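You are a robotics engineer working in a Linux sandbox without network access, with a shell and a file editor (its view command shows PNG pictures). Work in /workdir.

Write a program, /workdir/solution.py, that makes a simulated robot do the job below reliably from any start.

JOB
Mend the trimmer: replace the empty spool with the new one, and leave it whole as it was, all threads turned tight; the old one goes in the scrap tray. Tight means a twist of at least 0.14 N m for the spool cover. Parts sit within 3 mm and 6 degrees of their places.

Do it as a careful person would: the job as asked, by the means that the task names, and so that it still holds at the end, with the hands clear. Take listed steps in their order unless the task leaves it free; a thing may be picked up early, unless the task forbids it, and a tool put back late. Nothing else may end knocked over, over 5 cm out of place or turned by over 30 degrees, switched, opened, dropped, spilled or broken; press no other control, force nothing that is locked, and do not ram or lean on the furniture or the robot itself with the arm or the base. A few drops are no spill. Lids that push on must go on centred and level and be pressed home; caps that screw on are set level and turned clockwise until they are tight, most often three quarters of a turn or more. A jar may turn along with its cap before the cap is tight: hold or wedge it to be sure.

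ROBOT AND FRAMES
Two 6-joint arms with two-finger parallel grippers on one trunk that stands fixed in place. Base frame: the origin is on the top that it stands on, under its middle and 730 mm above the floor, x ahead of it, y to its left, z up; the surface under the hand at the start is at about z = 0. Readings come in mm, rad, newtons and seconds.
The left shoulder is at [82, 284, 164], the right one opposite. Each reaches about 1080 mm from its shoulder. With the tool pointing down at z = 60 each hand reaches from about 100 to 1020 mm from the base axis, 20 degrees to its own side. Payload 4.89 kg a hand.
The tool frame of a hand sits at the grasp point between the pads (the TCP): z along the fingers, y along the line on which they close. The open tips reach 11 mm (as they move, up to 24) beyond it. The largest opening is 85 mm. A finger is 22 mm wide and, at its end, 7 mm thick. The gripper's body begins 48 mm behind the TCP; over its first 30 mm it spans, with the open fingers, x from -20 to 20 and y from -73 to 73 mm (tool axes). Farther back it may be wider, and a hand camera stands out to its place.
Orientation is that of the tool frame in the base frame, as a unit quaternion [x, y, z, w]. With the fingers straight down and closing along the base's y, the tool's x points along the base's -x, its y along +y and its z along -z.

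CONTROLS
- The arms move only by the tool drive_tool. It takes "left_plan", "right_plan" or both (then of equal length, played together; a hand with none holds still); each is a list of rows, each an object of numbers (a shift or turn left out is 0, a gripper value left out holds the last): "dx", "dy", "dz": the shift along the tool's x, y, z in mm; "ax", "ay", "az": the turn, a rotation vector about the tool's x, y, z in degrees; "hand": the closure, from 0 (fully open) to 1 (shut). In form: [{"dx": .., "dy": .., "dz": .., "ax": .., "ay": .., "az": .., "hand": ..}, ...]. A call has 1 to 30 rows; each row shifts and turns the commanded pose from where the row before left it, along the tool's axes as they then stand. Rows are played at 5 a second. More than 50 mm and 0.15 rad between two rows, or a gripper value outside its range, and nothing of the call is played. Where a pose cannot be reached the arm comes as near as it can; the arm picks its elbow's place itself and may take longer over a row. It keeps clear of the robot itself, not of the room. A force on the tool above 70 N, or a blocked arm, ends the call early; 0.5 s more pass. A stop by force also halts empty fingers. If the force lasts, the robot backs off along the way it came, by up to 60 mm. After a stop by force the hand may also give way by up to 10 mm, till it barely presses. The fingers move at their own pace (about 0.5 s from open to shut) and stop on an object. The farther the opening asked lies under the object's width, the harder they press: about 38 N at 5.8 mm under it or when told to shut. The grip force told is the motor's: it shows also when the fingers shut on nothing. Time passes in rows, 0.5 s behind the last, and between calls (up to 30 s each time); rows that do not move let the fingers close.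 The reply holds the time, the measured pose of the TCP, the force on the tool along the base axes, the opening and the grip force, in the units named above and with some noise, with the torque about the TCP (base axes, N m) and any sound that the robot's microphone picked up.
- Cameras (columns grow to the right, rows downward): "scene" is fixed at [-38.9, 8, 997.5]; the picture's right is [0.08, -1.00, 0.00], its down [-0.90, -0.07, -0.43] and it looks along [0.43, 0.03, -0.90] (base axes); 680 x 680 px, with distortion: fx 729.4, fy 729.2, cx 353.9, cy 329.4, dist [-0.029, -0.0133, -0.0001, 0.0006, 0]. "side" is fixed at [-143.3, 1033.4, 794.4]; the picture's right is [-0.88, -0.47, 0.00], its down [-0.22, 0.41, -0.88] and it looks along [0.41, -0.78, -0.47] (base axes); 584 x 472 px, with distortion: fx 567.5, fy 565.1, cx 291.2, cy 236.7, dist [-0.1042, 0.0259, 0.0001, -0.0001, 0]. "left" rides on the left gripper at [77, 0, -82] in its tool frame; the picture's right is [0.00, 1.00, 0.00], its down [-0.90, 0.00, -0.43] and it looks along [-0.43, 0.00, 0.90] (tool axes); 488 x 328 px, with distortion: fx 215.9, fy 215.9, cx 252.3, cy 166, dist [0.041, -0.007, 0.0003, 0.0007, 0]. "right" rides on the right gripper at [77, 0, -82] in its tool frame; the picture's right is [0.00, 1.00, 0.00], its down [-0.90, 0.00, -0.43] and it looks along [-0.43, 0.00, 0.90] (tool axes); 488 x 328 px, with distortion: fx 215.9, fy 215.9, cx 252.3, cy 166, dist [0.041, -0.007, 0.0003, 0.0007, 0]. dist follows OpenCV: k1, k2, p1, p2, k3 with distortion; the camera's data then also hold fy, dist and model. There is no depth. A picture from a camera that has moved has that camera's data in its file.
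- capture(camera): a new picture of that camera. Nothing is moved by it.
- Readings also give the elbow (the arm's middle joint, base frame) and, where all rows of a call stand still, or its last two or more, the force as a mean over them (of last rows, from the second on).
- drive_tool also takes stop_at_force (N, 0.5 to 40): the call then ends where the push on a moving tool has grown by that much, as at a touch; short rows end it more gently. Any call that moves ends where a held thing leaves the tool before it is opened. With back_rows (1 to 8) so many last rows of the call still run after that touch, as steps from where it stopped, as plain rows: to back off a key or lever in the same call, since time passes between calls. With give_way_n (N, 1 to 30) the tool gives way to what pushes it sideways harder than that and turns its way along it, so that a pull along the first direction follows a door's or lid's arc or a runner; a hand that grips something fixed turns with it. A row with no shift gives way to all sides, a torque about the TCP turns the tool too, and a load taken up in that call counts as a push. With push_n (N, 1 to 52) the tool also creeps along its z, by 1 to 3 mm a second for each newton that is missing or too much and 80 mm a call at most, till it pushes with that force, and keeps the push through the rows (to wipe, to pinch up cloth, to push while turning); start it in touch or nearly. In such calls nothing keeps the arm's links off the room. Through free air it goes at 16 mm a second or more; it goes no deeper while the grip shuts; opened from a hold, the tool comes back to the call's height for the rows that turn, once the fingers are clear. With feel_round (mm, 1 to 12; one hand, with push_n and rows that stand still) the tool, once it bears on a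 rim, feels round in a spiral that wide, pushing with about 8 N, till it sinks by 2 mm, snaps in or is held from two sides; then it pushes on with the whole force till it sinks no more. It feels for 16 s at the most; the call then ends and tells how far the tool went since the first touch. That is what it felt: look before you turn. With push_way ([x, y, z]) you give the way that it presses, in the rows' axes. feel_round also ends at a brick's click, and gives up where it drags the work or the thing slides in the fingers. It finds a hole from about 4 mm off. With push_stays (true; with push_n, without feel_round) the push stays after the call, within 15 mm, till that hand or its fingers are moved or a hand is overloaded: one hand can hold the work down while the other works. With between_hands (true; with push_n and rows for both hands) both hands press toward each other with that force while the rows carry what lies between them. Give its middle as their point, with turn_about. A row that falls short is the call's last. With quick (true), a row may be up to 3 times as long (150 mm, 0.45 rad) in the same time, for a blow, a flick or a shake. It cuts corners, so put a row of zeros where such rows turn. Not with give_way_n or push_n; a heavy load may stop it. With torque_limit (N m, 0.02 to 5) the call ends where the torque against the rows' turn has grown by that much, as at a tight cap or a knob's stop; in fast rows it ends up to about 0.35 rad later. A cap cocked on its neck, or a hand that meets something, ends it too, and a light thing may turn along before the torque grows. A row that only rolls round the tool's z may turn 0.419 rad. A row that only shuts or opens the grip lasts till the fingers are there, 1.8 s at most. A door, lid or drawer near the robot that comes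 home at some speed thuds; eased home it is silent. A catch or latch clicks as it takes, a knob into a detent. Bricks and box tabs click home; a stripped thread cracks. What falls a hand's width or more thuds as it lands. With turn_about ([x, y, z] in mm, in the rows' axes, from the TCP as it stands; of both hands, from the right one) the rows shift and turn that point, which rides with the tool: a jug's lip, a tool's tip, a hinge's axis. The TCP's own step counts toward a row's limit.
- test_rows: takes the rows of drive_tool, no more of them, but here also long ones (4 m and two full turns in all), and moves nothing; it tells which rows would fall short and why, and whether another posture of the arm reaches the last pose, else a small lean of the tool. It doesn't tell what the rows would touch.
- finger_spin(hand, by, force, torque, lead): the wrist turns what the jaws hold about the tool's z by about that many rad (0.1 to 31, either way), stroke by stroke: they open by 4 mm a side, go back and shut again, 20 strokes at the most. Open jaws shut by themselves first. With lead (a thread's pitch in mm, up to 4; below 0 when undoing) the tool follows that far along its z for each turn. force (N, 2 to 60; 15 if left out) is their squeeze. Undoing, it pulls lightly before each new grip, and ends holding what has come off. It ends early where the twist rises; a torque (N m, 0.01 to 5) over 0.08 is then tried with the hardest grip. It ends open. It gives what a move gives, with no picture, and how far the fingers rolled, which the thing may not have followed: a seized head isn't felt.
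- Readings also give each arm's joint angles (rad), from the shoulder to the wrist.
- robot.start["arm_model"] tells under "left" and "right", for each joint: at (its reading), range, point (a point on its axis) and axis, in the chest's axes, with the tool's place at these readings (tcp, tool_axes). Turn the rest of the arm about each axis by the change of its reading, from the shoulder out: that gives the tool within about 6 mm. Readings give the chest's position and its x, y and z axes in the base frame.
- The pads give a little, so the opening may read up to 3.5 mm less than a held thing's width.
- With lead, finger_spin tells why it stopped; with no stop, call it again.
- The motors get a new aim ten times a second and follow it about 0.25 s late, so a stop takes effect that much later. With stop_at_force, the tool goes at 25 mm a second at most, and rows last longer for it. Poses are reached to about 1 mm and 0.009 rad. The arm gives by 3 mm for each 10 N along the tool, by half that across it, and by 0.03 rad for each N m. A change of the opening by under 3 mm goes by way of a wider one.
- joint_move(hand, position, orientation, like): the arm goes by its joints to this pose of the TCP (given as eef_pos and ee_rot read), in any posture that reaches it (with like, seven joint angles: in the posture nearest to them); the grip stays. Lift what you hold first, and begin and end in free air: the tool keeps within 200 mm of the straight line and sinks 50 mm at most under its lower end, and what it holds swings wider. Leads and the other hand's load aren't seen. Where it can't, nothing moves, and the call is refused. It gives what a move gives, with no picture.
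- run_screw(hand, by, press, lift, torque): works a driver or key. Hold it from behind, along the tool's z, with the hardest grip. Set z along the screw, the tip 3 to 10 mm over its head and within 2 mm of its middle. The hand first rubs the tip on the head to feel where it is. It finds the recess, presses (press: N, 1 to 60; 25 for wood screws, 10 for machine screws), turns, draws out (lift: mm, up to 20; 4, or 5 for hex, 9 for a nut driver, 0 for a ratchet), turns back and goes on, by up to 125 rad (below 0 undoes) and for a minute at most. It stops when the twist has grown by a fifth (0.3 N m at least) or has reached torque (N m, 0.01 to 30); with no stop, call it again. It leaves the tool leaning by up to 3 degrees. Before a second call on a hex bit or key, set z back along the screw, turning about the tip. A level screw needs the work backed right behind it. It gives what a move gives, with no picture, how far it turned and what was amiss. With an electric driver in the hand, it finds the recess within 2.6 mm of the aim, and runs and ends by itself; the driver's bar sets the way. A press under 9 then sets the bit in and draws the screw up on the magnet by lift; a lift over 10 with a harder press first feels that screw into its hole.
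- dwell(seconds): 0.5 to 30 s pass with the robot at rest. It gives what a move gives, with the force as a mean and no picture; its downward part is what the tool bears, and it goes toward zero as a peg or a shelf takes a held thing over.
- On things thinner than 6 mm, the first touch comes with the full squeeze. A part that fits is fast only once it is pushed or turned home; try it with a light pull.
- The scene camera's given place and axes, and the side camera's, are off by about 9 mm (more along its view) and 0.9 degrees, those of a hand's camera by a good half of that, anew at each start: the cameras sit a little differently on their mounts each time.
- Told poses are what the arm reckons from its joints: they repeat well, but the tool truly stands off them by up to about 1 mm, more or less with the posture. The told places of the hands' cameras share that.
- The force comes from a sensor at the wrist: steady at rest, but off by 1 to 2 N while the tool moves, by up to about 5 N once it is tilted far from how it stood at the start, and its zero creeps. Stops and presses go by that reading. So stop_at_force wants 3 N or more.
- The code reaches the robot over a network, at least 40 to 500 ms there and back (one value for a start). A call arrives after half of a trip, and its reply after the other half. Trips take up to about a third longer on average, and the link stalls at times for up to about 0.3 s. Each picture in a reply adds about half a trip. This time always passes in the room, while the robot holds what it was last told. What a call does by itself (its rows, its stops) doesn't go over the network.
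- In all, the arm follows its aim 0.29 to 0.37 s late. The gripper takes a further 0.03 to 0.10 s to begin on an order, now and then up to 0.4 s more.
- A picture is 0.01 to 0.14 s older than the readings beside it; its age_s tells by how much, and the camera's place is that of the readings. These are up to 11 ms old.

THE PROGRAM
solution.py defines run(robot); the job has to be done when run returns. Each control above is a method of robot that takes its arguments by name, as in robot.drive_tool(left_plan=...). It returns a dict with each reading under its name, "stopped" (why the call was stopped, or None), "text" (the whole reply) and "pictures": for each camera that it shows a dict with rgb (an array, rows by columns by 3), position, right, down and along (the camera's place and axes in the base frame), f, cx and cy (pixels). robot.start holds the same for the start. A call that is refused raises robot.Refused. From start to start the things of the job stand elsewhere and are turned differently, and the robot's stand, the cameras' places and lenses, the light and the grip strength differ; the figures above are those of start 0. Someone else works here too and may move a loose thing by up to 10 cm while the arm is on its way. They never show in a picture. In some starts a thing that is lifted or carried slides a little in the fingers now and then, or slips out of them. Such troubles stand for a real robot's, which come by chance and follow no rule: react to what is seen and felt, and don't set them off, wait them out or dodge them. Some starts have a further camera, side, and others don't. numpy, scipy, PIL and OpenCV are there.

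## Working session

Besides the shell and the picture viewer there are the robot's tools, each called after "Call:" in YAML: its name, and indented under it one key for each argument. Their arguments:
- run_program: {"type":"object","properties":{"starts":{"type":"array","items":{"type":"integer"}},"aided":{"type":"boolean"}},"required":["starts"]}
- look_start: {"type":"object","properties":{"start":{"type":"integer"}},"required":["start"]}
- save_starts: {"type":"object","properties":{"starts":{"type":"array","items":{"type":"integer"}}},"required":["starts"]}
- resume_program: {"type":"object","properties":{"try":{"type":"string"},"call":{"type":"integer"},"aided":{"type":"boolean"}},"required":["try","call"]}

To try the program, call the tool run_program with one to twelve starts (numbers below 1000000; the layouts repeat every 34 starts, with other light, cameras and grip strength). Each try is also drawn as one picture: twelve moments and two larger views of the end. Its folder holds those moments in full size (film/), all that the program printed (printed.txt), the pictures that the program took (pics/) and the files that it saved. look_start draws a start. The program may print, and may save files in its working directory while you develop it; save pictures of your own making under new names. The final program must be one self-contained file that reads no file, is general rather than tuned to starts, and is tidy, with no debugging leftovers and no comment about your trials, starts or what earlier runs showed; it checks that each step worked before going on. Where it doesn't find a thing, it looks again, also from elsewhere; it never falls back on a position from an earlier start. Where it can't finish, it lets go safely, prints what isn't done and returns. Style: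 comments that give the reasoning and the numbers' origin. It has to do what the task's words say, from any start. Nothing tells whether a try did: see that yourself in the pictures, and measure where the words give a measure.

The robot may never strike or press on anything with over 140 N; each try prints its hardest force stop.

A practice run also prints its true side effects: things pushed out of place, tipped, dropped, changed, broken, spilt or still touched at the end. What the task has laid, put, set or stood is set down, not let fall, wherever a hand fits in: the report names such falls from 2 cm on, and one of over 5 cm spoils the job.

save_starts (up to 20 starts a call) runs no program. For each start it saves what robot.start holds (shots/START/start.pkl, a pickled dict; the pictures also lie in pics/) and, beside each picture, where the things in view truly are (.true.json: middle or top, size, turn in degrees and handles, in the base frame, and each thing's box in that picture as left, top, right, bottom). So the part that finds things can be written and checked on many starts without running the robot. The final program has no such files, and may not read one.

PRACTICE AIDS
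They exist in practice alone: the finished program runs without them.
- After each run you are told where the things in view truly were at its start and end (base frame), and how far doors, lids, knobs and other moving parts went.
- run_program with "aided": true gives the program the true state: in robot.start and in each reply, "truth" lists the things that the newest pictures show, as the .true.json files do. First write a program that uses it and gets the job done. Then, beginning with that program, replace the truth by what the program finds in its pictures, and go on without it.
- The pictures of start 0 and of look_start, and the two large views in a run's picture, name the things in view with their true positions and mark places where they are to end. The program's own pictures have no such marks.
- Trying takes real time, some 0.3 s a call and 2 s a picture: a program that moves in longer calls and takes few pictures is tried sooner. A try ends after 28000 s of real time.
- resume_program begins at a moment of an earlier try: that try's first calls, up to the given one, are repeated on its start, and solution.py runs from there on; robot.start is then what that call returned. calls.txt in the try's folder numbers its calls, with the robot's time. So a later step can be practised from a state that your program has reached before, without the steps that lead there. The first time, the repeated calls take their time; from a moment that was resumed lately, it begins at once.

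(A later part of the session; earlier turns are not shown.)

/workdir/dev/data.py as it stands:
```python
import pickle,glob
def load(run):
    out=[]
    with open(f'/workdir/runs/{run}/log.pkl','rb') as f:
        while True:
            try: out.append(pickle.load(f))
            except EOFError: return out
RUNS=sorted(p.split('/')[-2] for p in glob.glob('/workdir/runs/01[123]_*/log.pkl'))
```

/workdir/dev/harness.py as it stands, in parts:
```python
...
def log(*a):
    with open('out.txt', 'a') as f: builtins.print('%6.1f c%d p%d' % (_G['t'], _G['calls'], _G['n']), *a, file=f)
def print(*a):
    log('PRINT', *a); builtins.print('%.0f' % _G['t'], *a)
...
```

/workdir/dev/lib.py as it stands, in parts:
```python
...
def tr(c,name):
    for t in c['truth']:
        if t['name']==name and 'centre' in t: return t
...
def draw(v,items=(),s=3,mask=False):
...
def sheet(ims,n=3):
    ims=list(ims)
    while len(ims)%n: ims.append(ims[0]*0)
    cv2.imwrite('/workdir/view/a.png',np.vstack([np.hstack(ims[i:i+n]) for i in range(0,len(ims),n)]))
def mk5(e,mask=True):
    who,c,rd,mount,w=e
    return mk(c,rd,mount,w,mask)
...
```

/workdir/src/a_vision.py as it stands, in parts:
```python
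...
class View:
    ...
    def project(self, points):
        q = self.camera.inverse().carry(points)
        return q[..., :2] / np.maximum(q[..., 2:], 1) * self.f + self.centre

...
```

```bash
cd /workdir && sed -n 420,723p src/b_job.py
```

```text
                      reaches=(14, 10, 6, 4, 2, 1.5)) for y in (0, -50, 50)]
        supports = [np.mean([view.support(WORK_BOARD, board) for view in views]) for board in boards]
        if max(supports) < 0.25:
            raise Setback('the edges of the board are not to be seen')
        self.board = boards[np.argmax(supports)]
        for thing in (NEW_SPOOL, TRAY):
            self.loose[thing] = self.find(thing, views, self.head.p, 600) or self.locate(thing, self.head.p)[0]

    def review(self, thing, pose, tool):
        """Where the head or the tray is now. One view tells, unless it has been moved from its pose."""
        view = self.look_from(tool)
        now = fit(thing.shape, pose, [view], (3, 3, 0, 0, 0, 0.05))
        return now if view.support(thing, now) > BEYOND_CHANCE else self.locate(thing, pose.p)[0]

    def review_head(self):
        """The head stands loose and creeps when it is worked on: see where it is now.

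        The view past a held part may be 3 mm off, so it only tells of a real shove.
        """
        head = head_with(self.stack[-2:] if BUTTON in self.stack else self.stack)
        for _ in range(4):
            now = self.review(head, self.head, self.lookout(self.head.p))
            moved = apart(self.head.p, now.p) > (4.5 if self.held else 2.5)
            if moved or not self.held:
                self.head = Pose([*now.p[:2], BOARD], now.R)
            if not moved:
                return
        raise Setback('the head does not stay put')

    def seen_in_seat(self, part):
        """How far above its seat a part is seen, if it is there and level; the parts have 2 mm of play."""
        view = self.look_from(self.lookout(self.head.p))
        seat = self.seat(part)
        pose = fit(part.shape, Pose(seat + 2 * UP), [view], (2, 2, 4, 0.04, 0.04, 0), reaches=(3, 2, 1.5, 1, 1))
        there = view.support(part, pose) > BEYOND_CHANCE and apart(pose.p, seat) < 4 and pose.tilt < 0.07
        return pose.p[2] - seat[2] if there else np.inf

    def note_if_seated(self, part):
        """Look whether a part that is out of the hand is in its place on the head."""
        if self.seen_in_seat(part) < THREAD + 2:
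            del self.loose[part]
            self.stack.append(part)

    def in_tray(self, part):
        """Look whether a part stands on the tray's floor. Inside its 112 mm, a spool has 19 mm to shift."""
        self.loose[TRAY], views = self.locate(TRAY, self.loose[TRAY].p)
        pose = part in self.loose and self.find(part, views, self.loose[TRAY].p, 24)
        if not pose or pose.tilt > 0.2:
            return False
        self.loose[part] = pose
        return True

    # Taking

    def reach_for(self, part, tool):
        """Bring the open fingers down around a part, gently."""
        self.arm.grip(part.width + 22)
        self.travel(tool @ BACK)
        self.arm.move_finely(tool @ BACK)
        if not self.arm.feel(-tool.R @ BACK.p, force=6):
            self.arm.move_finely(tool)
        if np.linalg.norm(self.arm.pose.p - tool.p) > 4:
            raise Setback(f'the hand does not get to the {part.name}')

    def pinch(self, part):
        self.arm.grip(0)
        if not self.fills_grip(part):
            raise Setback(f'the fingers did not close on the {part.name}')

    def close_on(self, part, pose):
        """The fingers centre the part between them. Its own turn about its axis does not matter."""
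        self.pinch(part)
        seen = self.arm.pose.inverse() @ pose
        self.held, self.in_hand = part, Pose(seen.p * [1, 0, 1], rot(LEFT * swivel(seen)) @ DOWN)

    def take_from_head(self, part):
        self.review_head()
        seat = self.seat(part)
        self.reach_for(part, pointing_down(seat, seat[2] + part.grip))
        self.close_on(part, Pose(seat))
        if part is COVER and not any('come off' in self.arm.spin(by=-20, force=30, lead=-PITCH) for _ in range(3)):
            raise Setback('the cover does not come off its thread')
        # The head stands loose, and a part that hangs on would lift it.
        if self.arm.feel(UP * 20, force=8):
            self.check_grip()
            raise Setback(f'the {part.name} does not come free')
        self.stack.remove(part)

    def pick_up(self, part, views):
        """Take a loose part. It is seen anew at each stage, as it may be moved meanwhile."""
        pose = self.loose[part]
        self.arm.grip(part.width + 22)
        self.travel(self.best_way(grasps(part, pose), part) @ BACK)
        pose = self.find(part, views + [self.look()], part.middle(pose), 20)
        if not pose:
            raise Setback(f'the {part.name} is no longer where it was seen')
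        self.reach_for(part, self.best_way(grasps(part, pose), part))
        view = self.look()
        now = fit(part.shape, pose, [view], (2, 2, 0, 0, 0, 0), reaches=(3, 2, 1))
        if apart(now.p, pose.p) > 2.5 or view.support(part, now) < 0.2:
            raise Setback(f'the {part.name} is not between the fingers')
        self.close_on(part, pose)

    def take_loose(self, part):
        self.loose[part], views = self.locate(part, part.middle(self.loose[part]))
        try:
            self.pick_up(part, views)
        except Setback:
            self.decoys.append(part.middle(self.loose[part]))
            self.bad_ways.append(self.arm.pose)
            raise
        del self.loose[part]
        self.bar, self.decoys, self.bad_ways = BEYOND_CHANCE, [], []

    def take(self, part):
        """Get a part straight into the hand, from wherever it is."""
        if part in self.stack:
            self.take_from_head(part)
        elif self.held is not part:
            self.take_loose(part)
        if abs(swivel(self.in_hand)) > 0.15:
            self.lay_aside(part)
            raise Setback(f'the {part.name} was askew in the hand, and is set down for a new grip')

    # Putting

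    def tool_for(self, place, yaw=0, tilt=0):
        """The tool pose that has the held part on a place, as near to a tilt as the tool's lean allows."""
        s = swivel(self.in_hand)
        part = Pose(place, rot(UP * np.radians(yaw)) @ rot(LEFT * (s - np.clip(s - tilt, -LEAN, LEAN))))
        return part.shifted(UP * (place[2] - self.held.lowest(part))) @ self.in_hand.inverse()

    def lower(self, tool, free):
        """Lower the held part from so far over a tool pose until it bears; tells how far above the pose that is."""
        self.travel(tool.shifted(UP * free))
        self.arm.move_finely(tool.shifted(UP * free))
        bears = self.arm.feel(-UP * (free + 15))
        self.check_grip()
        if not bears:
            raise Setback(f'the {self.held.name} finds nothing to stand on')
        return self.arm.pose.p[2] - tool.p[2]

    def goes_home(self, tool, free):
        """Lower the held part to its seat. It has to pass rims with about 1 mm to spare; where it
        catches on one it feels round for the way, and is then lowered along the middle again."""
        above = self.lower(tool, free)
        while above > 2:
            self.arm.feel_round()
            self.check_grip()
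            caught, above = above, self.arm.pose.p[2] - tool.p[2]
            if above > 2:
                above = self.lower(tool, above + 1)
                if above > caught - 1.5:
                    return False
        return True

    def let_go(self):
        part, self.held = self.held, None
        self.loose[part] = self.arm.pose @ self.in_hand
        self.arm.grip(part.width + 22)
        self.arm.move(self.arm.aim @ BACK, step=15)

    def lay_aside(self, part):
        """Set the held part down on a free spot. Within 23 degrees of upright it rights itself. If
        the tool cannot bring it that far, it is laid flat, its top away from the head for a new grip."""
        spot, s = self.free_spot(part), swivel(self.in_hand)
        tilt = np.sign(s) * np.pi / 2 if abs(s) > LEAN + 0.4 else 0
        tools = [self.tool_for(spot, yaw, tilt) for yaw in range(-120, 121, 15)]
        if tilt:
            tools = sorted(tools, key=lambda tool: (tool @ self.in_hand).axis @ (self.head.p - spot))[:5]
        self.bad_spots.append(spot)  # until it has borne the part
        if self.lower(self.best_way([(tool, 0) for tool in tools], part), 50) > SLIDE + 3:
            raise Setback(f'the spot for the {part.name} is not free')
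        self.bad_spots.pop()
        self.let_go()

    # The steps

    def make_way(self):
        """The right hand starts over the board; it waits high over its own side of the table."""
        right = Arm(self.robot, 'right')
        right.play([{}])
        right.aim = right.pose
        right.move(pointing_down((400, -400), 500))

    def take_off(self, part):
        self.take(part)
        self.lay_aside(part)

    def scrap(self, part):
        if not self.held and self.in_tray(part):
            return
        self.take(part)
        tray = self.loose[TRAY] = self.review(TRAY, self.loose[TRAY], pointing_down(self.loose[TRAY].p, CARRY))
        # The tray's floor is 4 mm thick and its rim 30 mm high.
        if self.lower(self.tool_for(tray.p), 35 + SLIDE) > 7 + SLIDE:
            raise Setback(f'the {part.name} does not get into the tray')
        self.let_go()
        if not self.in_tray(part):
            raise Setback(f'the {part.name} is not in the tray')

    def put_on(self, part):
        if part not in self.stack:
            self.take(part)
            self.review_head()
            seat = self.seat(part) + UP * THREAD * (part is COVER)
            if not self.goes_home(self.tool_for(seat), self.top() + SLIDE - seat[2]):
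                # It is stuck, or it has slid in the fingers. A new grip mends both.
                self.lay_aside(part)
                raise Setback(f'the {part.name} does not go home, and is set down for a new grip')
            self.let_go()
            self.note_if_seated(part)
            if part not in self.stack:
                raise Setback(f'the {part.name} does not sit in its place')
        self.review_head()

    def screw_down(self):
        """Turn the cover in strokes of the wrist, then ease it up to its stop; tells whether it got tight.

        It runs at 0.04 N m, stiffens to 0.25 over the last 25 degrees and then stops hard.
        0.35 N m is sure to be over the 0.14 asked, and far from the 0.85 that turn the head.
        """
        seat = self.seat(COVER)
        self.reach_for(COVER, pointing_down(seat, seat[2] + THREAD + COVER.grip, 110))
        for _ in range(5):  # its 540 degrees take three strokes
            self.arm.move_finely(pointing_down(seat, self.arm.pose.p[2], 110))
            self.arm.play([{}] * 3)
            idle = self.arm.reading('torque')[2]
            self.pinch(COVER)
            stiff = self.arm.play([{'az': 8.0, 'dz': PITCH * 8 / 360}] * 27, torque_limit=0.1)
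            tight, steps = False, 20 * stiff
            while steps and not tight:
                self.arm.play([{'az': 2.0}, {}, {}, {}])
                tight, steps = self.arm.reading('torque')[2] - idle > 0.35, steps - 1
            self.arm.grip(COVER.width + 22)
            if tight:
                return True
        return False

    def tighten(self):
        self.put_on(COVER)
        # A cover that is cocked on its thread gets tight too, but stays high.
        if not self.screw_down() or self.seen_in_seat(COVER) > THREAD / 2:
            self.take_off(COVER)
            raise Setback('the cover does not come down tight, and is taken off again')

    # The whole

    def recover(self):
        """After a setback: get clear, and take note of a part that was lost. Over the head, it may be in its seat."""
        self.arm.play([{}] * 2)
        self.arm.aim = self.arm.pose
        part = self.held
        lost = part and not self.fills_grip(part)
        if lost or part in self.stack:
            self.held = None
        if lost:
            self.stack = [other for other in self.stack if other is not part]
            self.loose[part] = Pose([*self.arm.pose.p[:2], BOARD])
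        if not self.held:
            self.arm.grip(min(85, max(self.arm.opening + 10, 45)))
        self.arm.rise_to(CARRY)
        for part, pose in list(self.loose.items()):
            if part.grip and not self.held and apart(pose.p, self.head.p) < 55:
                self.note_if_seated(part)

    def withdraw(self):
        """End with empty hands, high over the table."""
        for _ in range(3):
            try:
                self.recover()
                if self.held:
                    self.lay_aside(self.held)
                return self.arm.rise_to(HIGH)
            except (Setback, self.robot.Refused) as why:
                print(f'withdraw: {why}')

    def mend(self):
        """Do the steps in turn, each until it has worked; gives the ones that are left undone."""
        steps = [('move the right hand out of the way', self.make_way), ('find the head', self.find_head),
                 ('find the board, the new spool and the tray', self.survey)]
        steps += [(f'take the {part.name} off', partial(self.take_off, part)) for part in (COVER, BUTTON, SPRING)]
        steps += [('put the empty spool in the tray', partial(self.scrap, OLD_SPOOL))]
        steps += [(f'put the {part.name} on', partial(self.put_on, part)) for part in (NEW_SPOOL, SPRING, BUTTON, COVER)]
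        steps += [('tighten the cover', self.tighten),
                  ('see that the empty spool is still in the tray', partial(self.scrap, OLD_SPOOL))]
        setbacks = 0
        while steps and setbacks < 12:
            try:
                if setbacks:
                    self.recover()
                steps[0][1]()
                steps, setbacks = steps[1:], 0
            except (Setback, self.robot.Refused) as why:
                print(f'{steps[0][0]}: {why}')
                setbacks += 1
        return [name for name, _ in steps]


def run(robot):
    mender = Mender(robot)
    undone = mender.mend()
    mender.withdraw()
    print('Not done: ' + '; '.join(undone) if undone else 'The trimmer is mended.')
```

```bash
cd /workdir && cat dev/mk.sh && cat dev/toss.py && cat dev/harness.py && ls runs | tail -15
```

```text
#!/bin/bash
# mk.sh [dev|final] [extra]
cd /workdir
if [ "$1" = final ]; then cat src/a_vision.py src/b_job.py > solution.py; else cat src/a_vision.py src/b_job.py dev/harness.py $2 > solution.py; fi
python -c "import solution" && rm -rf __pycache__

# ---- emulated tumbling slip-outs (practice only)
import random
_lower = Mender.lower
def _lower2(m, tool, free):
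    if 'drops' not in _G:
        st = m.robot.start
        rnd = _G['rnd'] = random.Random(str(st['left_eef_pos']) + str(st['pictures']['left']['rgb'].sum()))
        _G['drops'] = {n: rnd.choice([0, 0, 0, 1]) for n in ('button', 'spring')}
    rnd = _G['rnd']
    if m.held.name in _G['drops']:
        _G['drops'][m.held.name] -= 1
        if _G['drops'][m.held.name] < 0:
            del _G['drops'][m.held.name]
            over = apart(tool.p, m.head.p) < 30
            p = tool.p + np.array([rnd.uniform(-15, 15), rnd.uniform(-15, 15), 0]) * (1 if over else 0)
            a = rnd.uniform(0, 6.28); lean = rnd.uniform(.5, .75)
            at = Pose([p[0], p[1], 200 if over else 115], rot(np.array([np.cos(a), np.sin(a), 0]) * lean) @ DOWN)
            m.travel(pointing_down(p, 215)); m.arm.move(at.shifted(UP * (215 - at.p[2]))); m.arm.move(at)
            log('DROP', m.held.name, 'from', m.arm.pose.p)
            m.arm.grip(m.held.width + 20); m.arm.grip(0); m.check_grip()
    return _lower(m, tool, free)
Mender.lower = _lower2


# ======================= DEV HARNESS (not part of the final program) =======================
import pickle, builtins, time as _time, traceback
np.set_printoptions(precision=2, suppress=True, linewidth=200)
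_TN = {'cover': 'spool cover', 'button': 'bump button', 'spring': 'coil spring', 'new spool': 'new spool', 'empty spool': 'empty spool', 'scrap tray': 'scrap tray', 'head': 'trimmer head'}
_G = dict(truth=[], t=0, m=None, n=0, calls=0)
def log(*a):
    with open('out.txt', 'a') as f: builtins.print('%6.1f c%d p%d' % (_G['t'], _G['calls'], _G['n']), *a, file=f)
def print(*a):
    log('PRINT', *a); builtins.print('%.0f' % _G['t'], *a)
class _Proxy:
    def __init__(s, r): s._r = r; s.start = r.start; s.Refused = r.Refused
    def __getattr__(s, k):
        f = getattr(s._r, k)
        def g(**kw):
            out = f(**kw); _G['calls'] += k != 'test_rows'
            if k == 'test_rows' and 'fall short' in out['text']: log('  short', out['text'][:110])
            _G['t'] = out.get('time', _G['t'])
            if 'truth' in out and k == 'capture': _G['truth'] = out['truth']
            if k == 'capture':
                m = _G['m']; _G['n'] += 1
                pickle.dump((traceback.extract_stack()[-4].name, out, {k: v for k, v in m.arm.reply.items() if k not in ('pictures', 'text')}, m.mount.copy(), m.white.copy()), open('log.pkl', 'ab'))
            elif out.get('stopped'): log('  stop', k, out['stopped'].replace('stopped in ', '').replace('(left hand): ', '').replace('the force on the tool changed', 'F')[:40], out['left_eef_pos'], out['left_ft_force'], out['left_torque'], out['left_gripper_width'])
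            if 'sound' in out.get('text', '').lower() or 'heard' in out.get('text', '').lower(): log('  sound', [l for l in out['text'].split('\n') if 'sound' in l.lower() or 'heard' in l.lower()])
            return out
        return g
def _true(thing):
    for t in _G['truth']:
        if t['name'] == _TN[thing.name] and 'centre' in t: return t
def _err(thing, pose):
    t = _true(thing)
    if not t: return '(no truth) %s tilt %.0f' % (thing.middle(pose), np.degrees(pose.tilt))
    if thing.name == 'head': return 'err %s' % (pose.p - np.array(t['centre']) + [35, 0, 60])
    h = dict(cover=16, button=19, spring=11).get(thing.name, 15 if thing is TRAY else 23)
    return 'err %s tilt %.0f/%s at %s' % (pose.carry(UP * h) - t['centre'], np.degrees(pose.tilt), t['tilt'], t['centre'])
_sightings = sightings
def sightings(thing, views, leeway):
    t0 = _time.process_time(); out = sorted(_sightings(thing, views, leeway), key=lambda e: -e[0])
    other = [(round(float(s), 2), thing.middle(p).astype(int).tolist()) for s, p in out if np.linalg.norm(thing.middle(p) - thing.middle(out[0][1])) > 25][:1]
    log(' ranked', thing.name, len(views), 'w', leeway.args[2], *(['%.2f' % out[0][0], _err(thing, out[0][1])] if out else ['none']), 'other', other, '%.1fs' % (_time.process_time() - t0))
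    return out
_support = View.support
def _sup(self, thing, pose):
    s = _support(self, thing, pose); who = traceback.extract_stack()[-2].name
    if who in ('review', 'pick_up', 'seen_in_seat'): log('  support', who, thing.name, '%.2f' % s, _err(thing, pose))
    return s
View.support = _sup
def _att(t): return 'yaw %.0f lean %.0f' % (np.degrees(np.arctan2(-t.R[0, 1], t.R[1, 1])), 180 - np.degrees(t.tilt))
def _wrap(name, after):
    f = getattr(Mender, name)
    def g(self, *a, **k):
        before = self.in_hand; out = f(self, *a, **k); after(self, out, before, *a); return out
    setattr(Mender, name, g)
_wrap('lower', lambda m, out, b, *a: log(' lower', m.held.name, (a[0] @ m.in_hand).p, 'above %.1f' % out, 'off', m.arm.pose.p[:2] - a[0].p[:2], _att(a[0])))
_wrap('close_on', lambda m, out, b, *a: log(' closed', a[0].name, m.arm.opening, m.in_hand.p, 'F', m.arm.reading('ft_force'), _att(m.arm.pose), 'swivel %.0f' % np.degrees(swivel(m.in_hand))))
_wrap('survey', lambda m, out, b: log(' survey', m.mount, m.head.p, m.white, m.board.p))
_wrap('seen_in_seat', lambda m, out, b, part: log(' seat', part.name, '%.1f' % out))
_wrap('goes_home', lambda m, out, b, tool, free: log(' home', m.held.name, out, '%.1f' % (m.arm.pose.p[2] - tool.p[2])))
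_wrap('screw_down', lambda m, out, b: log(' tight', out, m.arm.pose.p))
_init = Mender.__init__
def _i(self, r): _init(self, r); _G['m'] = self
Mender.__init__ = _i
_run = run
def run(robot):
    t0 = _time.process_time()
    _run(_Proxy(robot))
    log('cpu %.0f' % (_time.process_time() - t0))
026_start47
026_start48
027_start41
027_start48
027_start49
027_start50
027_start51
027_start52
027_start53
027_start54
028_start55
028_start56
028_start57
028_start58
028_start59
```

```bash
cd /workdir && awk '$1>480' runs/028_start58/out.txt | cut -c1-210 | head -150
```

```text
 489.2 c230 p36   stop drive_tool row 23 F by as much as was asked; the co [360.2, 130.9, 123.1] [-0.4, 0.0, 1.0] [-0.02, -0.05, 0.02] 30.0
 489.2 c230 p36  lower new spool [359.61 131.11  70.  ] above -1.0 off [ 0.84 -0.21] yaw -0 lean 0
 489.2 c230 p36  home new spool True -1.0
 494.6 c234 p37   support seen_in_seat new spool 0.64 err [-0.9   0.47 -0.02] tilt 1/0 at [361.0, 131.0, 93.0]
 494.6 c234 p37  seat new spool -0.0
 496.4 c236 p38   support review head 0.67 err [-0.2  1.2 -0. ]
 501.7 c240 p40  ranked spring 2 w 150 0.43 err [  2.07  -6.04 -10.97] tilt 0/90 at [269.0, 34.0, 22.0] other [(0.21, [310, 127, 132])] 0.7s
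 508.0 c243 p41  ranked spring 3 w 20 0.41 err [-0.59  0.42 -1.65] tilt 56/90 at [269.0, 34.0, 22.0] other [] 0.4s
 518.4 c249 p42   support pick_up spring 0.47 err [-3.67 -1.67  0.98] tilt 0/90 at [269.0, 34.0, 22.0]
 520.8 c250 p42  closed spring 19.6 [ 0.34 -0.   26.92] F [-0.2  0.6  0.3] yaw -0 lean 0 swivel 0
 526.9 c253 p43   support review head 0.61 err [0.45 1.12 0.  ]
 534.4 c257 p43   stop drive_tool row 7 F by as much as was asked; the com [360.1, 130.8, 158.1] [0.0, 0.4, 0.2] [-0.05, -0.03, 0.01] 18.8
 534.4 c257 p43  lower spring [359.8 131.2 116. ] above 15.2 off [ 0.01 -0.4 ] yaw -0 lean 0
 560.1 c266 p43   stop drive_tool row 2 F by as much as was asked; the com [360.3, 130.6, 156.6] [0.4, -0.4, 1.2] [0.0, -0.02, 0.02] 18.8
 560.1 c266 p43  lower spring [359.8 131.2 116. ] above 13.7 off [ 0.21 -0.6 ] yaw -0 lean 0
 583.6 c273 p43   stop drive_tool row 3 F by as much as was asked; the com [360.0, 130.7, 156.2] [0.5, 0.4, 1.0] [-0.09, 0.0, 0.0] 18.8
 583.6 c273 p43  lower spring [359.8 131.2 116. ] above 13.3 off [-0.09 -0.5 ] yaw -0 lean 0
 583.6 c273 p43  home spring False 13.3
 601.3 c281 p43   stop drive_tool row 16 F by as much as was asked; the co [290.5, -83.3, 36.6] [0.2, 0.1, 1.3] [-0.04, -0.02, 0.0] 18.8
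 601.3 c281 p43  lower spring [290.19 -83.35  12.  ] above -2.3 off [0.03 0.05] yaw -0 lean 0
 605.1 c283 p43 PRINT put the spring on: the spring does not go home, and is set down for a new grip
 616.0 c290 p45  ranked spring 2 w 150 0.42 err [ 1.91 -3.55 -8.31] tilt 12/90 at [292.0, -83.0, 22.0] other [(0.21, [231, -204, 9])] 0.8s
 622.3 c293 p46  ranked spring 3 w 20 0.41 err [ 0.05 -0.35 -3.03] tilt 98/90 at [292.0, -83.0, 22.0] other [] 0.4s
 634.2 c300 p47   support pick_up spring 0.45 err [1.93 0.93 1.01] tilt 0/90 at [292.0, -83.0, 22.0]
 636.5 c301 p47  closed spring 19.6 [ 0.07  0.   26.09] F [-0.1  0.9  0.5] yaw 0 lean 0 swivel 0
 643.1 c304 p48   support review head 0.62 err [0.52 0.96 0.  ]
 650.7 c308 p48   stop drive_tool row 7 F by as much as was asked; the com [359.7, 131.3, 156.5] [0.1, -0.3, 0.3] [0.06, -0.01, 0.0] 19.2
 650.7 c308 p48  lower spring [359.8 131.2 116. ] above 14.4 off [-0.17  0.1 ] yaw -0 lean 0
 664.8 c309 p48   stop drive_tool row 5 it sank and bears again, or is hel [357.0, 133.7, 155.3] [-0.1, 0.8, 1.7] [-0.15, -0.01, 0.01] 18.8
 669.0 c312 p48   stop drive_tool row 3 F by as much as was asked; the com [360.1, 131.5, 155.2] [0.2, -0.1, 1.3] [-0.02, -0.03, 0.02] 18.8
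 669.0 c312 p48  lower spring [359.8 131.2 116. ] above 13.1 off [0.23 0.3 ] yaw -0 lean 0
 669.0 c312 p48  home spring False 13.1
 682.6 c317 p48   stop drive_tool row 16 F by as much as was asked; the co [290.4, -83.7, 36.2] [0.6, 0.0, 1.6] [-0.01, -0.01, 0.02] 18.8
 682.6 c317 p48  lower spring [290.19 -83.35  12.  ] above -1.9 off [ 0.14 -0.35] yaw -0 lean 0
 686.4 c319 p48 PRINT put the spring on: the spring does not go home, and is set down for a new grip
 697.2 c326 p50  ranked spring 2 w 150 0.39 err [ -2.15   0.91 -10.98] tilt 0/90 at [288.0, -87.0, 22.0] other [(0.2, [234, -197, 24])] 0.9s
 703.7 c329 p51  ranked spring 3 w 20 0.45 err [-0.88  0.79 -0.38] tilt 90/90 at [288.0, -87.0, 22.0] other [] 0.4s
 719.7 c339 p52   support pick_up spring 0.53 err [-0.9   1.32  0.04] tilt 90/90 at [288.0, -87.0, 22.0]
 721.9 c340 p52  closed spring 19.9 [-14.12   0.    21.23] F [-0.4  0.2  0.1] yaw 2 lean 0 swivel -91
 740.9 c348 p52   stop drive_tool row 15 F by as much as was asked; the co [280.2, -93.9, 42.4] [-0.2, 0.3, 0.4] [-0.05, -0.05, 0.01] 19.9
 740.9 c348 p52  lower spring [290.19 -83.35  21.9 ] above -0.9 off [-0.19 -0.75] yaw 45 lean 1
 744.7 c350 p52 PRINT put the spring on: the spring was askew in the hand, and is set down for a new grip
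 756.4 c357 p54  ranked spring 2 w 150 0.34 err [ 0.85 -2.89 -0.54] tilt 70/90 at [283.0, -91.0, 22.0] other [(0.19, [233, -198, 24])] 0.7s
 765.0 c361 p55  ranked spring 3 w 20 0.39 err [ 0.89 -1.67 -6.21] tilt 95/90 at [283.0, -91.0, 22.0] other [] 0.4s
 788.9 c373 p56   support pick_up spring 0.28 err [ 2.66 -0.67  3.12] tilt 69/90 at [283.0, -91.0, 22.0]
 791.5 c374 p56  closed spring 22.8 [-3.24  0.   30.51] F [ 1.6 -1.6  7. ] yaw -47 lean 41 swivel -30
 811.5 c382 p56   stop drive_tool row 16 F by as much as was asked; the co [302.6, -83.7, 38.5] [-2.2, 2.1, -0.8] [-0.27, -0.13, 0.12] 22.3
 811.5 c382 p56  lower spring [290.19 -83.35  12.  ] above -1.6 off [ 0.14 -0.35] yaw -0 lean 30
 815.1 c384 p56 PRINT put the spring on: the spring was askew in the hand, and is set down for a new grip
 826.4 c391 p58  ranked spring 2 w 150 0.44 err [-0.5   1.59 -0.92] tilt 71/90 at [289.0, -83.0, 22.0] other [(0.2, [233, -197, 24])] 0.9s
 835.1 c395 p59  ranked spring 3 w 20 0.41 err [ 1.91  1.52 -6.66] tilt 94/90 at [289.0, -83.0, 22.0] other [] 0.5s
 852.3 c403 p60   support pick_up spring 0.15 err [2.79 2.94 1.  ] tilt 0/90 at [289.0, -83.0, 22.0]
 852.3 c403 p60 PRINT put the spring on: the spring is not between the fingers
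 864.4 c410 p62  ranked spring 2 w 150 0.42 err [-0.57  1.77 -0.55] tilt 71/90 at [289.0, -83.0, 22.0] other [(0.17, [233, -204, 9])] 0.9s
 873.2 c414 p63  ranked spring 3 w 20 0.49 err [ 2.43  1.14 -7.57] tilt 97/90 at [289.0, -83.0, 22.0] other [] 0.5s
 899.5 c428 p64   support pick_up spring 0.24 err [2.08 4.68 1.02] tilt 0/90 at [289.0, -83.0, 22.0]
 901.8 c429 p64 PRINT put the spring on: the fingers did not close on the spring
 913.9 c436 p66  ranked spring 2 w 150 0.39 err [-1.05  2.97 -0.05] tilt 70/90 at [288.0, -82.0, 22.0] other [(0.16, [233, -204, 8])] 0.9s
 920.7 c440 p68  ranked spring 2 w 400 0.43 err [-0.43  3.1  -0.07] tilt 75/90 at [288.0, -82.0, 22.0] other [(0.25, [234, -206, 9])] 1.2s
 927.2 c444 p70  ranked spring 2 w 400 0.37 err [-0.27 -1.08 -1.27] tilt 67/90 at [288.0, -82.0, 22.0] other [(0.31, [237, -376, 21])] 1.3s
 934.5 c448 p72  ranked spring 2 w 150 0.15 err [ -51.5  -405.35    0.98] tilt 0/90 at [288.0, -82.0, 22.0] other [(0.14, [240, -366, 33])] 0.8s
 942.5 c452 p74  ranked spring 2 w 400 0.38 err [  4.69   0.74 -10.98] tilt 0/90 at [288.0, -82.0, 22.0] other [(0.33, [421, -415, 22])] 1.3s
 942.5 c452 p74   short left hand would fall short: row 2 (row 2: the arm would meet the other arm; short by 38.0 mm and 0.0 rad; no c
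 942.5 c452 p74   short left hand would fall short: row 2, 3 (row 2: the arm would meet the other arm; short by 12.0 mm and 0.0 rad; n
 951.5 c456 p76  ranked spring 2 w 400 0.40 err [-7.77  6.15  0.96] tilt 0/90 at [288.0, -82.0, 22.0] other [(0.3, [105, 372, 22])] 1.2s
 958.7 c460 p78  ranked spring 2 w 400 0.44 err [0.   5.79 0.97] tilt 0/90 at [288.0, -82.0, 22.0] other [(0.35, [443, -184, 10])] 1.3s
 966.1 c464 p80  ranked spring 2 w 400 0.30 (no truth) [479.25 145.62  24.19] tilt 54 other [(0.27, [478, -91, 12])] 0.9s
 974.1 c468 p82  ranked spring 2 w 150 0.23 (no truth) [488.65 124.72  22.03] tilt 0 other [(0.18, [406, 105, 106])] 0.9s
 980.5 c472 p84  ranked spring 2 w 400 0.24 (no truth) [480.27 122.45  19.32] tilt 92 other [(0.21, [479, -107, 23])] 0.9s
 988.0 c476 p86  ranked spring 2 w 400 0.25 (no truth) [234.09 468.1   10.  ] tilt 0 other [(0.22, [348, 146, 112])] 1.3s
 994.6 c480 p88  ranked spring 2 w 400 0.27 (no truth) [409.28 151.72 106.1 ] tilt 93 other [(0.22, [233, 468, 9])] 1.1s
1001.5 c484 p90  ranked spring 2 w 400 0.20 (no truth) [494.37 467.55  11.05] tilt 14 other [(0.19, [395, 153, 107])] 1.0s
1001.5 c484 p90 PRINT put the spring on: the spring is not to be seen
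1013.6 c490 p92  ranked spring 2 w 150 0.41 err [-0.29  2.68 -1.33] tilt 71/90 at [288.0, -82.0, 22.0] other [(0.17, [233, -203, 9])] 0.9s
1022.6 c494 p93  ranked spring 3 w 20 0.40 err [1.89 3.19 0.94] tilt 0/90 at [288.0, -82.0, 22.0] other [] 0.4s
1038.9 c504 p94   support pick_up spring 0.23 err [1.51 3.37 0.94] tilt 0/90 at [288.0, -82.0, 22.0]
1041.3 c505 p94 PRINT put the spring on: the fingers did not close on the spring
1053.5 c512 p96  ranked spring 2 w 150 0.38 err [-2.88  1.67  0.98] tilt 0/90 at [289.0, -80.0, 22.0] other [(0.15, [233, -204, 9])] 0.9s
1063.6 c516 p97  ranked spring 3 w 20 0.41 err [ 0.73  1.74 -4.09] tilt 91/90 at [289.0, -80.0, 22.0] other [] 0.4s
1081.8 c525 p98   support pick_up spring 0.34 err [ 2.19  1.05 -0.01] tilt 79/90 at [289.0, -80.0, 22.0]
1084.2 c526 p98  closed spring 19.9 [ 6.48 -0.   30.58] F [ 0.4 -2.   1. ] yaw 88 lean 39 swivel 40
1105.7 c534 p98   stop drive_tool row 14 F by as much as was asked; the co [280.6, -74.0, 43.1] [2.2, -3.3, 2.7] [0.57, 0.37, 0.11] 19.9
1105.7 c534 p98  lower spring [290.19 -83.35  12.14] above 3.1 off [ 0.45 -0.69] yaw -45 lean 39
1109.5 c536 p98 PRINT put the spring on: the spring was askew in the hand, and is set down for a new grip
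1121.6 c543 p100  ranked spring 2 w 150 0.46 err [ -0.78   1.63 -11.97] tilt 0/0 at [289.0, -82.0, 23.0] other [(0.19, [234, -197, 24])] 0.9s
1127.7 c546 p101  ranked spring 3 w 20 0.46 err [-0.79  0.33 -0.05] tilt 0/0 at [289.0, -82.0, 23.0] other [] 0.5s
1139.8 c553 p102   support pick_up spring 0.61 err [-1.4   0.42 -0.05] tilt 0/0 at [289.0, -82.0, 23.0]
1142.3 c554 p102  closed spring 19.6 [-0.26  0.   26.65] F [-0.6 -0.1  0. ] yaw -0 lean 0 swivel -0
1149.0 c557 p103   support review head 0.60 err [0.28 1.54 0.  ]
1158.9 c562 p103   stop drive_tool row 10 F by as much as was asked; the co [360.0, 131.3, 141.9] [-0.4, -0.2, 0.8] [0.0, -0.12, 0.01] 19.2
1158.9 c562 p103  lower spring [359.8 131.2 116. ] above -0.7 off [0.4 0.1] yaw -0 lean 0
1158.9 c562 p103  home spring True -0.7
1164.1 c566 p104   support seen_in_seat spring 0.56 err [-2.27  0.82  3.11] tilt 0/0 at [360.0, 131.0, 127.0]
1164.1 c566 p104  seat spring 3.1
1166.0 c568 p105   support review head 0.64 err [-0.05  1.62  0.  ]
1171.4 c572 p107  ranked button 2 w 150 0.61 err [0.03 1.08 0.01] tilt 0/0 at [435.0, 7.0, 31.0] other [(0.0, [401, 45, 35])] 0.7s
1177.5 c575 p108  ranked button 3 w 20 0.65 err [-0.06  1.08 -0.15] tilt 0/0 at [435.0, 7.0, 31.0] other [] 0.6s
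1188.1 c581 p109   support pick_up button 0.64 err [ 0.6   1.04 -0.15] tilt 0/0 at [435.0, 7.0, 31.0]
1190.3 c582 p109  closed button 40.0 [-0.07 -0.   32.35] F [-0.2  0.2 -0.3] yaw -0 lean 0 swivel 0
1196.1 c585 p110   support review head 0.65 err [0.07 1.46 0.  ]
1206.5 c590 p110   stop drive_tool row 13 F by as much as was asked; the co [360.4, 130.5, 141.9] [-0.2, 0.7, 0.4] [-0.12, -0.07, -0.01] 40.0
1206.5 c590 p110  lower button [359.95 130.62 110.  ] above -0.4 off [ 0.59 -0.12] yaw -0 lean 0
1206.5 c590 p110  home button True -0.4
1211.8 c594 p111   support seen_in_seat button 0.65 err [-2.38  1.13  2.  ] tilt 1/0 at [361.0, 130.0, 129.0]
1211.8 c594 p111  seat button 2.0
1213.7 c596 p112   support review head 0.67 err [-0.44  1.38  0.  ]
1219.1 c600 p114  ranked cover 2 w 150 0.72 err [-0.38  1.5  -0.22] tilt 0/0 at [410.0, 291.0, 28.0] other [(0.2, [351, 153, 132])] 1.4s
1225.8 c603 p115  ranked cover 3 w 20 0.68 err [-0.3   1.48 -0.22] tilt 0/0 at [410.0, 291.0, 28.0] other [(0.15, [409, 294, 59])] 0.5s
1242.0 c613 p116   support pick_up cover 0.62 err [-0.12  1.43 -0.22] tilt 0/0 at [410.0, 291.0, 28.0]
1244.4 c614 p116  closed cover 55.9 [ 0.27 -0.   33.62] F [0.1 0.  0. ] yaw 0 lean 0 swivel 0
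1250.4 c617 p117   support review head 0.59 err [0.43 0.91 0.  ]
1263.1 c623 p117   stop drive_tool row 19 F by as much as was asked; the co [360.2, 129.8, 129.2] [-0.7, 0.4, 0.8] [-0.11, -0.07, -0.03] 55.9
1263.1 c623 p117  lower cover [359.56 130.38  96.  ] above -0.4 off [ 0.43 -0.58] yaw -0 lean 0
1263.1 c623 p117  home cover True -0.4
1268.2 c627 p118   support seen_in_seat cover 0.56 err [-0.67  0.35 -0.43] tilt 0/0 at [360.0, 130.0, 112.0]
1268.2 c627 p118  seat cover 4.6
1270.1 c629 p119   support review head 0.50 err [-0.2   0.84  0.  ]
1272.1 c631 p120   support review head 0.54 err [-0.24  0.91  0.  ]
1341.6 c657 p120   stop drive_tool row 14 the torque grew by the amount ask [359.9, 130.5, 124.4] [-0.8, 0.0, -0.1] [-0.05, -0.19, -0.17] 55.9
1357.7 c666 p120  tight True [359.9 130.4 124.2]
1359.9 c668 p121   support seen_in_seat cover 0.50 err [-0.05  1.22  0.2 ] tilt 1/0 at [359.0, 130.0, 107.0]
1359.9 c668 p121  seat cover 0.2
1366.2 c672 p123  ranked scrap tray 2 w 150 0.73 err [-0.87  0.39  1.88] tilt 0/0 at [425.0, -145.0, 27.0] other [(0.07, [425, -107, 24])] 0.2s
1366.2 c672 p123  ranked empty spool 2 w 24 0.53 err [-0.37  1.81  1.91] tilt 0/0 at [426.0, -145.0, 39.0] other [(0.21, [438, -158, 57])] 0.6s
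1375.0 c676 p123 PRINT The trimmer is mended.
1375.0 c676 p123 cpu 47
```

```bash
cd /workdir && for s in 55 56; do echo == $s; tail -14 runs/028_start$s/out.txt | cut -c1-220; tail -12 runs/028_start$s/printed.txt | cut -c1-200; done
```

```text
== 55
  29.3 c18 p8  ranked new spool 2 w 600 0.48 err [ 1.88  0.4  -0.3 ] tilt 10/10 at [197.0, -129.0, 30.0] other [(0.25, [214, -127, 49])] 0.7s
  29.3 c18 p8  ranked scrap tray 2 w 600 0.80 err [ 2.43 -0.27 -1.19] tilt 0/0 at [367.0, -130.0, 27.0] other [(0.14, [424, 290, 25])] 0.2s
  29.3 c18 p8  survey [0.32 2.47 9.41 0.01 0.01 0.  ] [360.54  30.42  12.  ] [ 0.08 -0.16] [366.51  31.6    0.  ]
  32.6 c20 p9   support review head 0.75 err [0.52 0.43 0.  ]
  43.4 c26 p9  closed cover 56.2 [ 0.28  0.   33.4 ] F [0.1 0.  2.6] yaw 0 lean 0 swivel -0
  93.9 c27 p9   stop finger_spin it has come off its thread and is still  [360.0, 30.4, 135.6] [0.2, 0.0, -0.9] [-0.01, 0.03, 0.0] 56.2
 112.2 c36 p9   stop drive_tool row 15 F by as much as was asked; the co [366.2, 196.8, 46.1] [-0.7, -0.1, 2.7] [0.02, 0.11, 0.04] 56.2
 112.2 c36 p9  lower cover [366.23 196.6   12.  ] above 0.7 off [-0.32  0.2 ] yaw -0 lean 0
 120.0 c41 p10   support review head 0.84 err [0.63 0.35 0.  ]
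 134.2 c51 p10  closed button 40.0 [-0.03  0.   32.8 ] F [-0.2 -0.3  0.7] yaw -0 lean 0 swivel -0
 144.6 c56 p10 DROP button from [430.9 306.4 113.5]
 148.2 c58 p10 PRINT take the button off: the button slipped out
 157.2 c65 p12  ranked button 2 w 150 0.52 err [ 1.63  0.29 -1.85] tilt 159/161 at [511.0, 251.0, 30.0] other [(0.0, [533, 289, 17])] 0.8s
 161.8 c69 p14  ranked button 2 w 150 0.58 err [ 1.51  0.1  -1.82] tilt 160/161 at [511.0, 251.0, 30.0] other [(0.0, [478, 280, 29])] 0.8s
                       ~~~~~~~~~^^^^^^^^^^^^^^^^^^^^^^^^^^^^^^^^^^^^^^^^^^^^^^^^^^^^^^^^^^^
  File "solution.py", line 1173, in sightings
    t0 = _time.process_time(); out = sorted(_sightings(thing, views, leeway), key=lambda e: -e[0])
                                     ~~~~~~^^^^^^^^^^^^^^^^^^^^^^^^^^^^^^^^^^^^^^^^^^^^^^^^^^^^^^^
  File "solution.py", line 404, in sightings
    for guess in candidates(thing, views[-1], attitudes, level, leeway):
                 ~~~~~~~~~~^^^^^^^^^^^^^^^^^^^^^^^^^^^^^^^^^^^^^^^^^^^^
  File "solution.py", line 344, in candidates
    tiles = tiles[(sample(cv2.blur(np.float32(wanted), (window, window)), tiles) > 0.05)
                          ~~~~~~~~^^^^^^^^^^^^^^^^^^^^^^^^^^^^^^^^^^^^^^
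cv2.error: OpenCV(4.12.0) /io/opencv/modules/imgproc/src/filter.dispatch.cpp:145: error: (-215:Assertion failed) 0 <= anchor.x && anchor.x < ksize.width && 0 <= anchor.y && anchor.y < ksize.height in 

== 56
 317.6 c167 p28   support pick_up spring 0.63 err [-0.32  0.77 -0.03] tilt 0/0 at [435.0, 7.0, 23.0]
 319.6 c168 p28  closed spring 20.0 [-0.15  0.   26.63] F [0.1 0.8 0.7] yaw -0 lean 0 swivel 0
 324.8 c171 p29   support review head 0.60 err [-0.72  0.49  0.  ]
 329.6 c174 p29 DROP spring from [344.  144.  196.6]
 331.1 c175 p29   sound ['heard: thud']
 332.6 c176 p29 PRINT put the spring on: the spring slipped out
 338.3 c181 p30   support seen_in_seat spring 0.11 (no truth) [360.17 131.59 128.67] tilt 0
 338.3 c181 p30  seat spring inf
 342.1 c185 p32  ranked spring 2 w 150 0.27 (no truth) [420.6  121.98  21.99] tilt 0 other [(0.21, [346, 132, 132])] 0.9s
 347.4 c189 p34  ranked spring 2 w 400 0.27 err [189.11   3.76 101.99] tilt 31/90 at [175.0, 125.0, 10.0] other [(0.27, [346, 134, 154])] 1.2s
 352.4 c193 p36  ranked spring 2 w 400 0.31 (no truth) [ 447.31 -185.82   10.05] tilt 0 other [(0.3, [359, 135, 113])] 1.2s
 357.5 c197 p38  ranked spring 2 w 150 0.26 (no truth) [350.59 134.19 128.  ] tilt 21 other [(0.21, [422, 125, 10])] 1.0s
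 363.1 c201 p40  ranked spring 2 w 400 0.40 err [-5.73  2.11  0.85] tilt 13/90 at [175.0, 125.0, 10.0] other [(0.28, [467, -177, 10])] 1.2s
 368.6 c205 p42  ranked spring 2 w 150 0.41 err [-5.67  5.21  2.86] tilt 15/90 at [175.0, 125.0, 10.0] other [(0.06, [74, 221, 21])] 0.9s
                       ~~~~~~~~~^^^^^^^^^^^^^^^^^^^^^^^^^^^^^^^^^^^^^^^^^^^^^^^^^^^^^^^^^^^
  File "solution.py", line 1173, in sightings
    t0 = _time.process_time(); out = sorted(_sightings(thing, views, leeway), key=lambda e: -e[0])
                                     ~~~~~~^^^^^^^^^^^^^^^^^^^^^^^^^^^^^^^^^^^^^^^^^^^^^^^^^^^^^^^
  File "solution.py", line 404, in sightings
    for guess in candidates(thing, views[-1], attitudes, level, leeway):
                 ~~~~~~~~~~^^^^^^^^^^^^^^^^^^^^^^^^^^^^^^^^^^^^^^^^^^^^
  File "solution.py", line 344, in candidates
    tiles = tiles[(sample(cv2.blur(np.float32(wanted), (window, window)), tiles) > 0.05)
                          ~~~~~~~~^^^^^^^^^^^^^^^^^^^^^^^^^^^^^^^^^^^^^^
cv2.error: OpenCV(4.12.0) /io/opencv/modules/imgproc/src/filter.dispatch.cpp:145: error: (-215:Assertion failed) 0 <= anchor.x && anchor.x < ksize.width && 0 <= anchor.y && anchor.y < ksize.height in 
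```

```bash
cd /workdir && cat dev/lib.py | head -60; cat dev/lib2.py | head -60; ls runs/028_start58 runs/028_start58/pics | head -30
```

```text
import sys,pickle,time
sys.path.insert(0,'/workdir/src')
from a_vision import *
from data import *
np.set_printoptions(precision=2,suppress=True,linewidth=220)
D,M=pickle.load(open('/workdir/dev/ba.pkl','rb'))
NAMES={'spool cover':COVER,'bump button':BUTTON,'coil spring':SPRING,'new spool':NEW_SPOOL,'empty spool':OLD_SPOOL,'scrap tray':TRAY}
HALF={'spool cover':16,'bump button':19,'coil spring':11,'new spool':23,'empty spool':23,'scrap tray':15}
def tr(c,name):
    for t in c['truth']:
        if t['name']==name and 'centre' in t: return t
def tip(w): return 11+np.sqrt(57.5**2-(37-(85-w)/2)**2)-44
def fingers(w):
    t=tip(w)
    return [np.array([(x*hx,s*(w/2+y),z) for x in(-1,1) for hx,y,z in((10,0,t),(10,7,t),(11,0,t-38),(20,-3,-48),(20,28,-48),(20,28,-70),(20,-20,-70))]) for s in (-1,1)]
def tool(rd): return Pose(rd['left_eef_pos'],Rotation.from_quat(rd['left_ee_rot']).as_matrix())
def white(c):
    v=View(c['pictures']['left'],np.zeros(6)); return np.median(v.tint[v.light>np.percentile(v.light,75)],0)
def mk(c,rd,mount,w,mask=True):
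    v=View(c['pictures']['left'],mount); v.tint=v.tint-w; v.rgb=c['pictures']['left']['rgb']; v.pic=c['pictures']['left']
    if mask:
        for b in fingers(rd['left_gripper_width']): v.blank(tool(rd).carry(b))
    return v
def draw(v,items=(),s=3,mask=False):
    p=v.pic; K=np.array([[p['f'],0,p['cx']],[0,p['f'],p['cy']],[0,0,1]])
    im=cv2.undistort(np.float32(p['rgb']),K,np.array(p['dist'],float))
    im=(np.clip(im/np.percentile(im,98),0,1)**.75*255).astype(np.uint8)[:,:,::-1]
    im=cv2.resize(im,None,fx=s,fy=s,interpolation=cv2.INTER_CUBIC)
    if mask:
        m=cv2.resize(v.open,None,fx=s,fy=s,interpolation=cv2.INTER_NEAREST)
        cv2.drawContours(im,cv2.findContours(np.uint8(m<.5),cv2.RETR_LIST,cv2.CHAIN_APPROX_SIMPLE)[0],-1,(0,255,0),1)
    for sh,pose in items:
        for q in v.outline(sh,pose)[1]: cv2.circle(im,tuple(int(round(c)) for c in (q+.5)*s-.5),1 if s>=2 else 0,(255,0,255),-1)
    return im
def sheet(ims,n=3):
    ims=list(ims)
    while len(ims)%n: ims.append(ims[0]*0)
    cv2.imwrite('/workdir/view/a.png',np.vstack([np.hstack(ims[i:i+n]) for i in range(0,len(ims),n)]))
def mk5(e,mask=True):
    who,c,rd,mount,w=e
    return mk(c,rd,mount,w,mask)
def tpose(c,name):
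    t=tr(c,name); return Pose(np.array(t['centre'],float)-UP*HALF[name])
from lib import *
import a_vision as A
exec(open('/workdir/src/b_job.py').read(), A.__dict__)
from a_vision import *
runs/028_start58:
calls.txt
film
film.png
log.pkl
out.txt
pics
printed.txt
solution.py

runs/028_start58/pics:
000_left.json
000_left.png
000_right.json
000_right.png
000_scene.json
000_scene.png
000_side.json
000_side.png
006_left.json
006_left.png
009_left.json
009_left.png
012_left.json
012_left.png
014_left.json
014_left.png
017_left.json
017_left.png
020_left.json
```

```bash
cd /workdir/dev && cat data.py | head -40; cat > w1.py <<'E'
from lib2 import *
def load(p):
    out=[]
    with open(p,'rb') as f:
        while True:
            try: out.append(pickle.load(f))
            except EOFError: return out
L=load('/workdir/runs/028_start58/log.pkl')
ims=[]
for n in (39,40,41,42,45,46,47,50,51,52,54,55,56,100,101,102):
    e=L[n-1]; v=mk5(e,False); t=tr(e[1],'coil spring'); c=np.array(t['centre'],float)
    im=draw(v,s=1); q=v.project(c); d=np.linalg.norm(v.camera.p-c); h=int(22*v.f/d)
    im=cv2.getRectSubPix(im,(2*h+1,2*h+1),(float(q[0]),float(q[1])))
    im=cv2.resize(im,(260,260),interpolation=cv2.INTER_CUBIC)
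    cv2.putText(im,'%d %s'%(n,t['tilt']),(5,15),0,.5,(0,0,255)); ims.append(im)
    if n in(40,100): print(t)
sheet(ims,4)
E
export OMP_NUM_THREADS=1 OPENBLAS_NUM_THREADS=1; python w1.py
```

```text
import pickle,glob
def load(run):
    out=[]
    with open(f'/workdir/runs/{run}/log.pkl','rb') as f:
        while True:
            try: out.append(pickle.load(f))
            except EOFError: return out
RUNS=sorted(p.split('/')[-2] for p in glob.glob('/workdir/runs/01[123]_*/log.pkl'))
{'name': 'coil spring', 'centre': [269.0, 34.0, 22.0], 'size': [20.0, 19.0, 22.0], 'yaw': -90.0, 'tilt': 90, 'foot_top_z': [8.0, 35.0]}
{'name': 'coil spring', 'centre': [289.0, -82.0, 23.0], 'size': [20.0, 19.0, 22.0], 'yaw': 9.0, 'tilt': 0, 'foot_top_z': [12.0, 34.0]}
```

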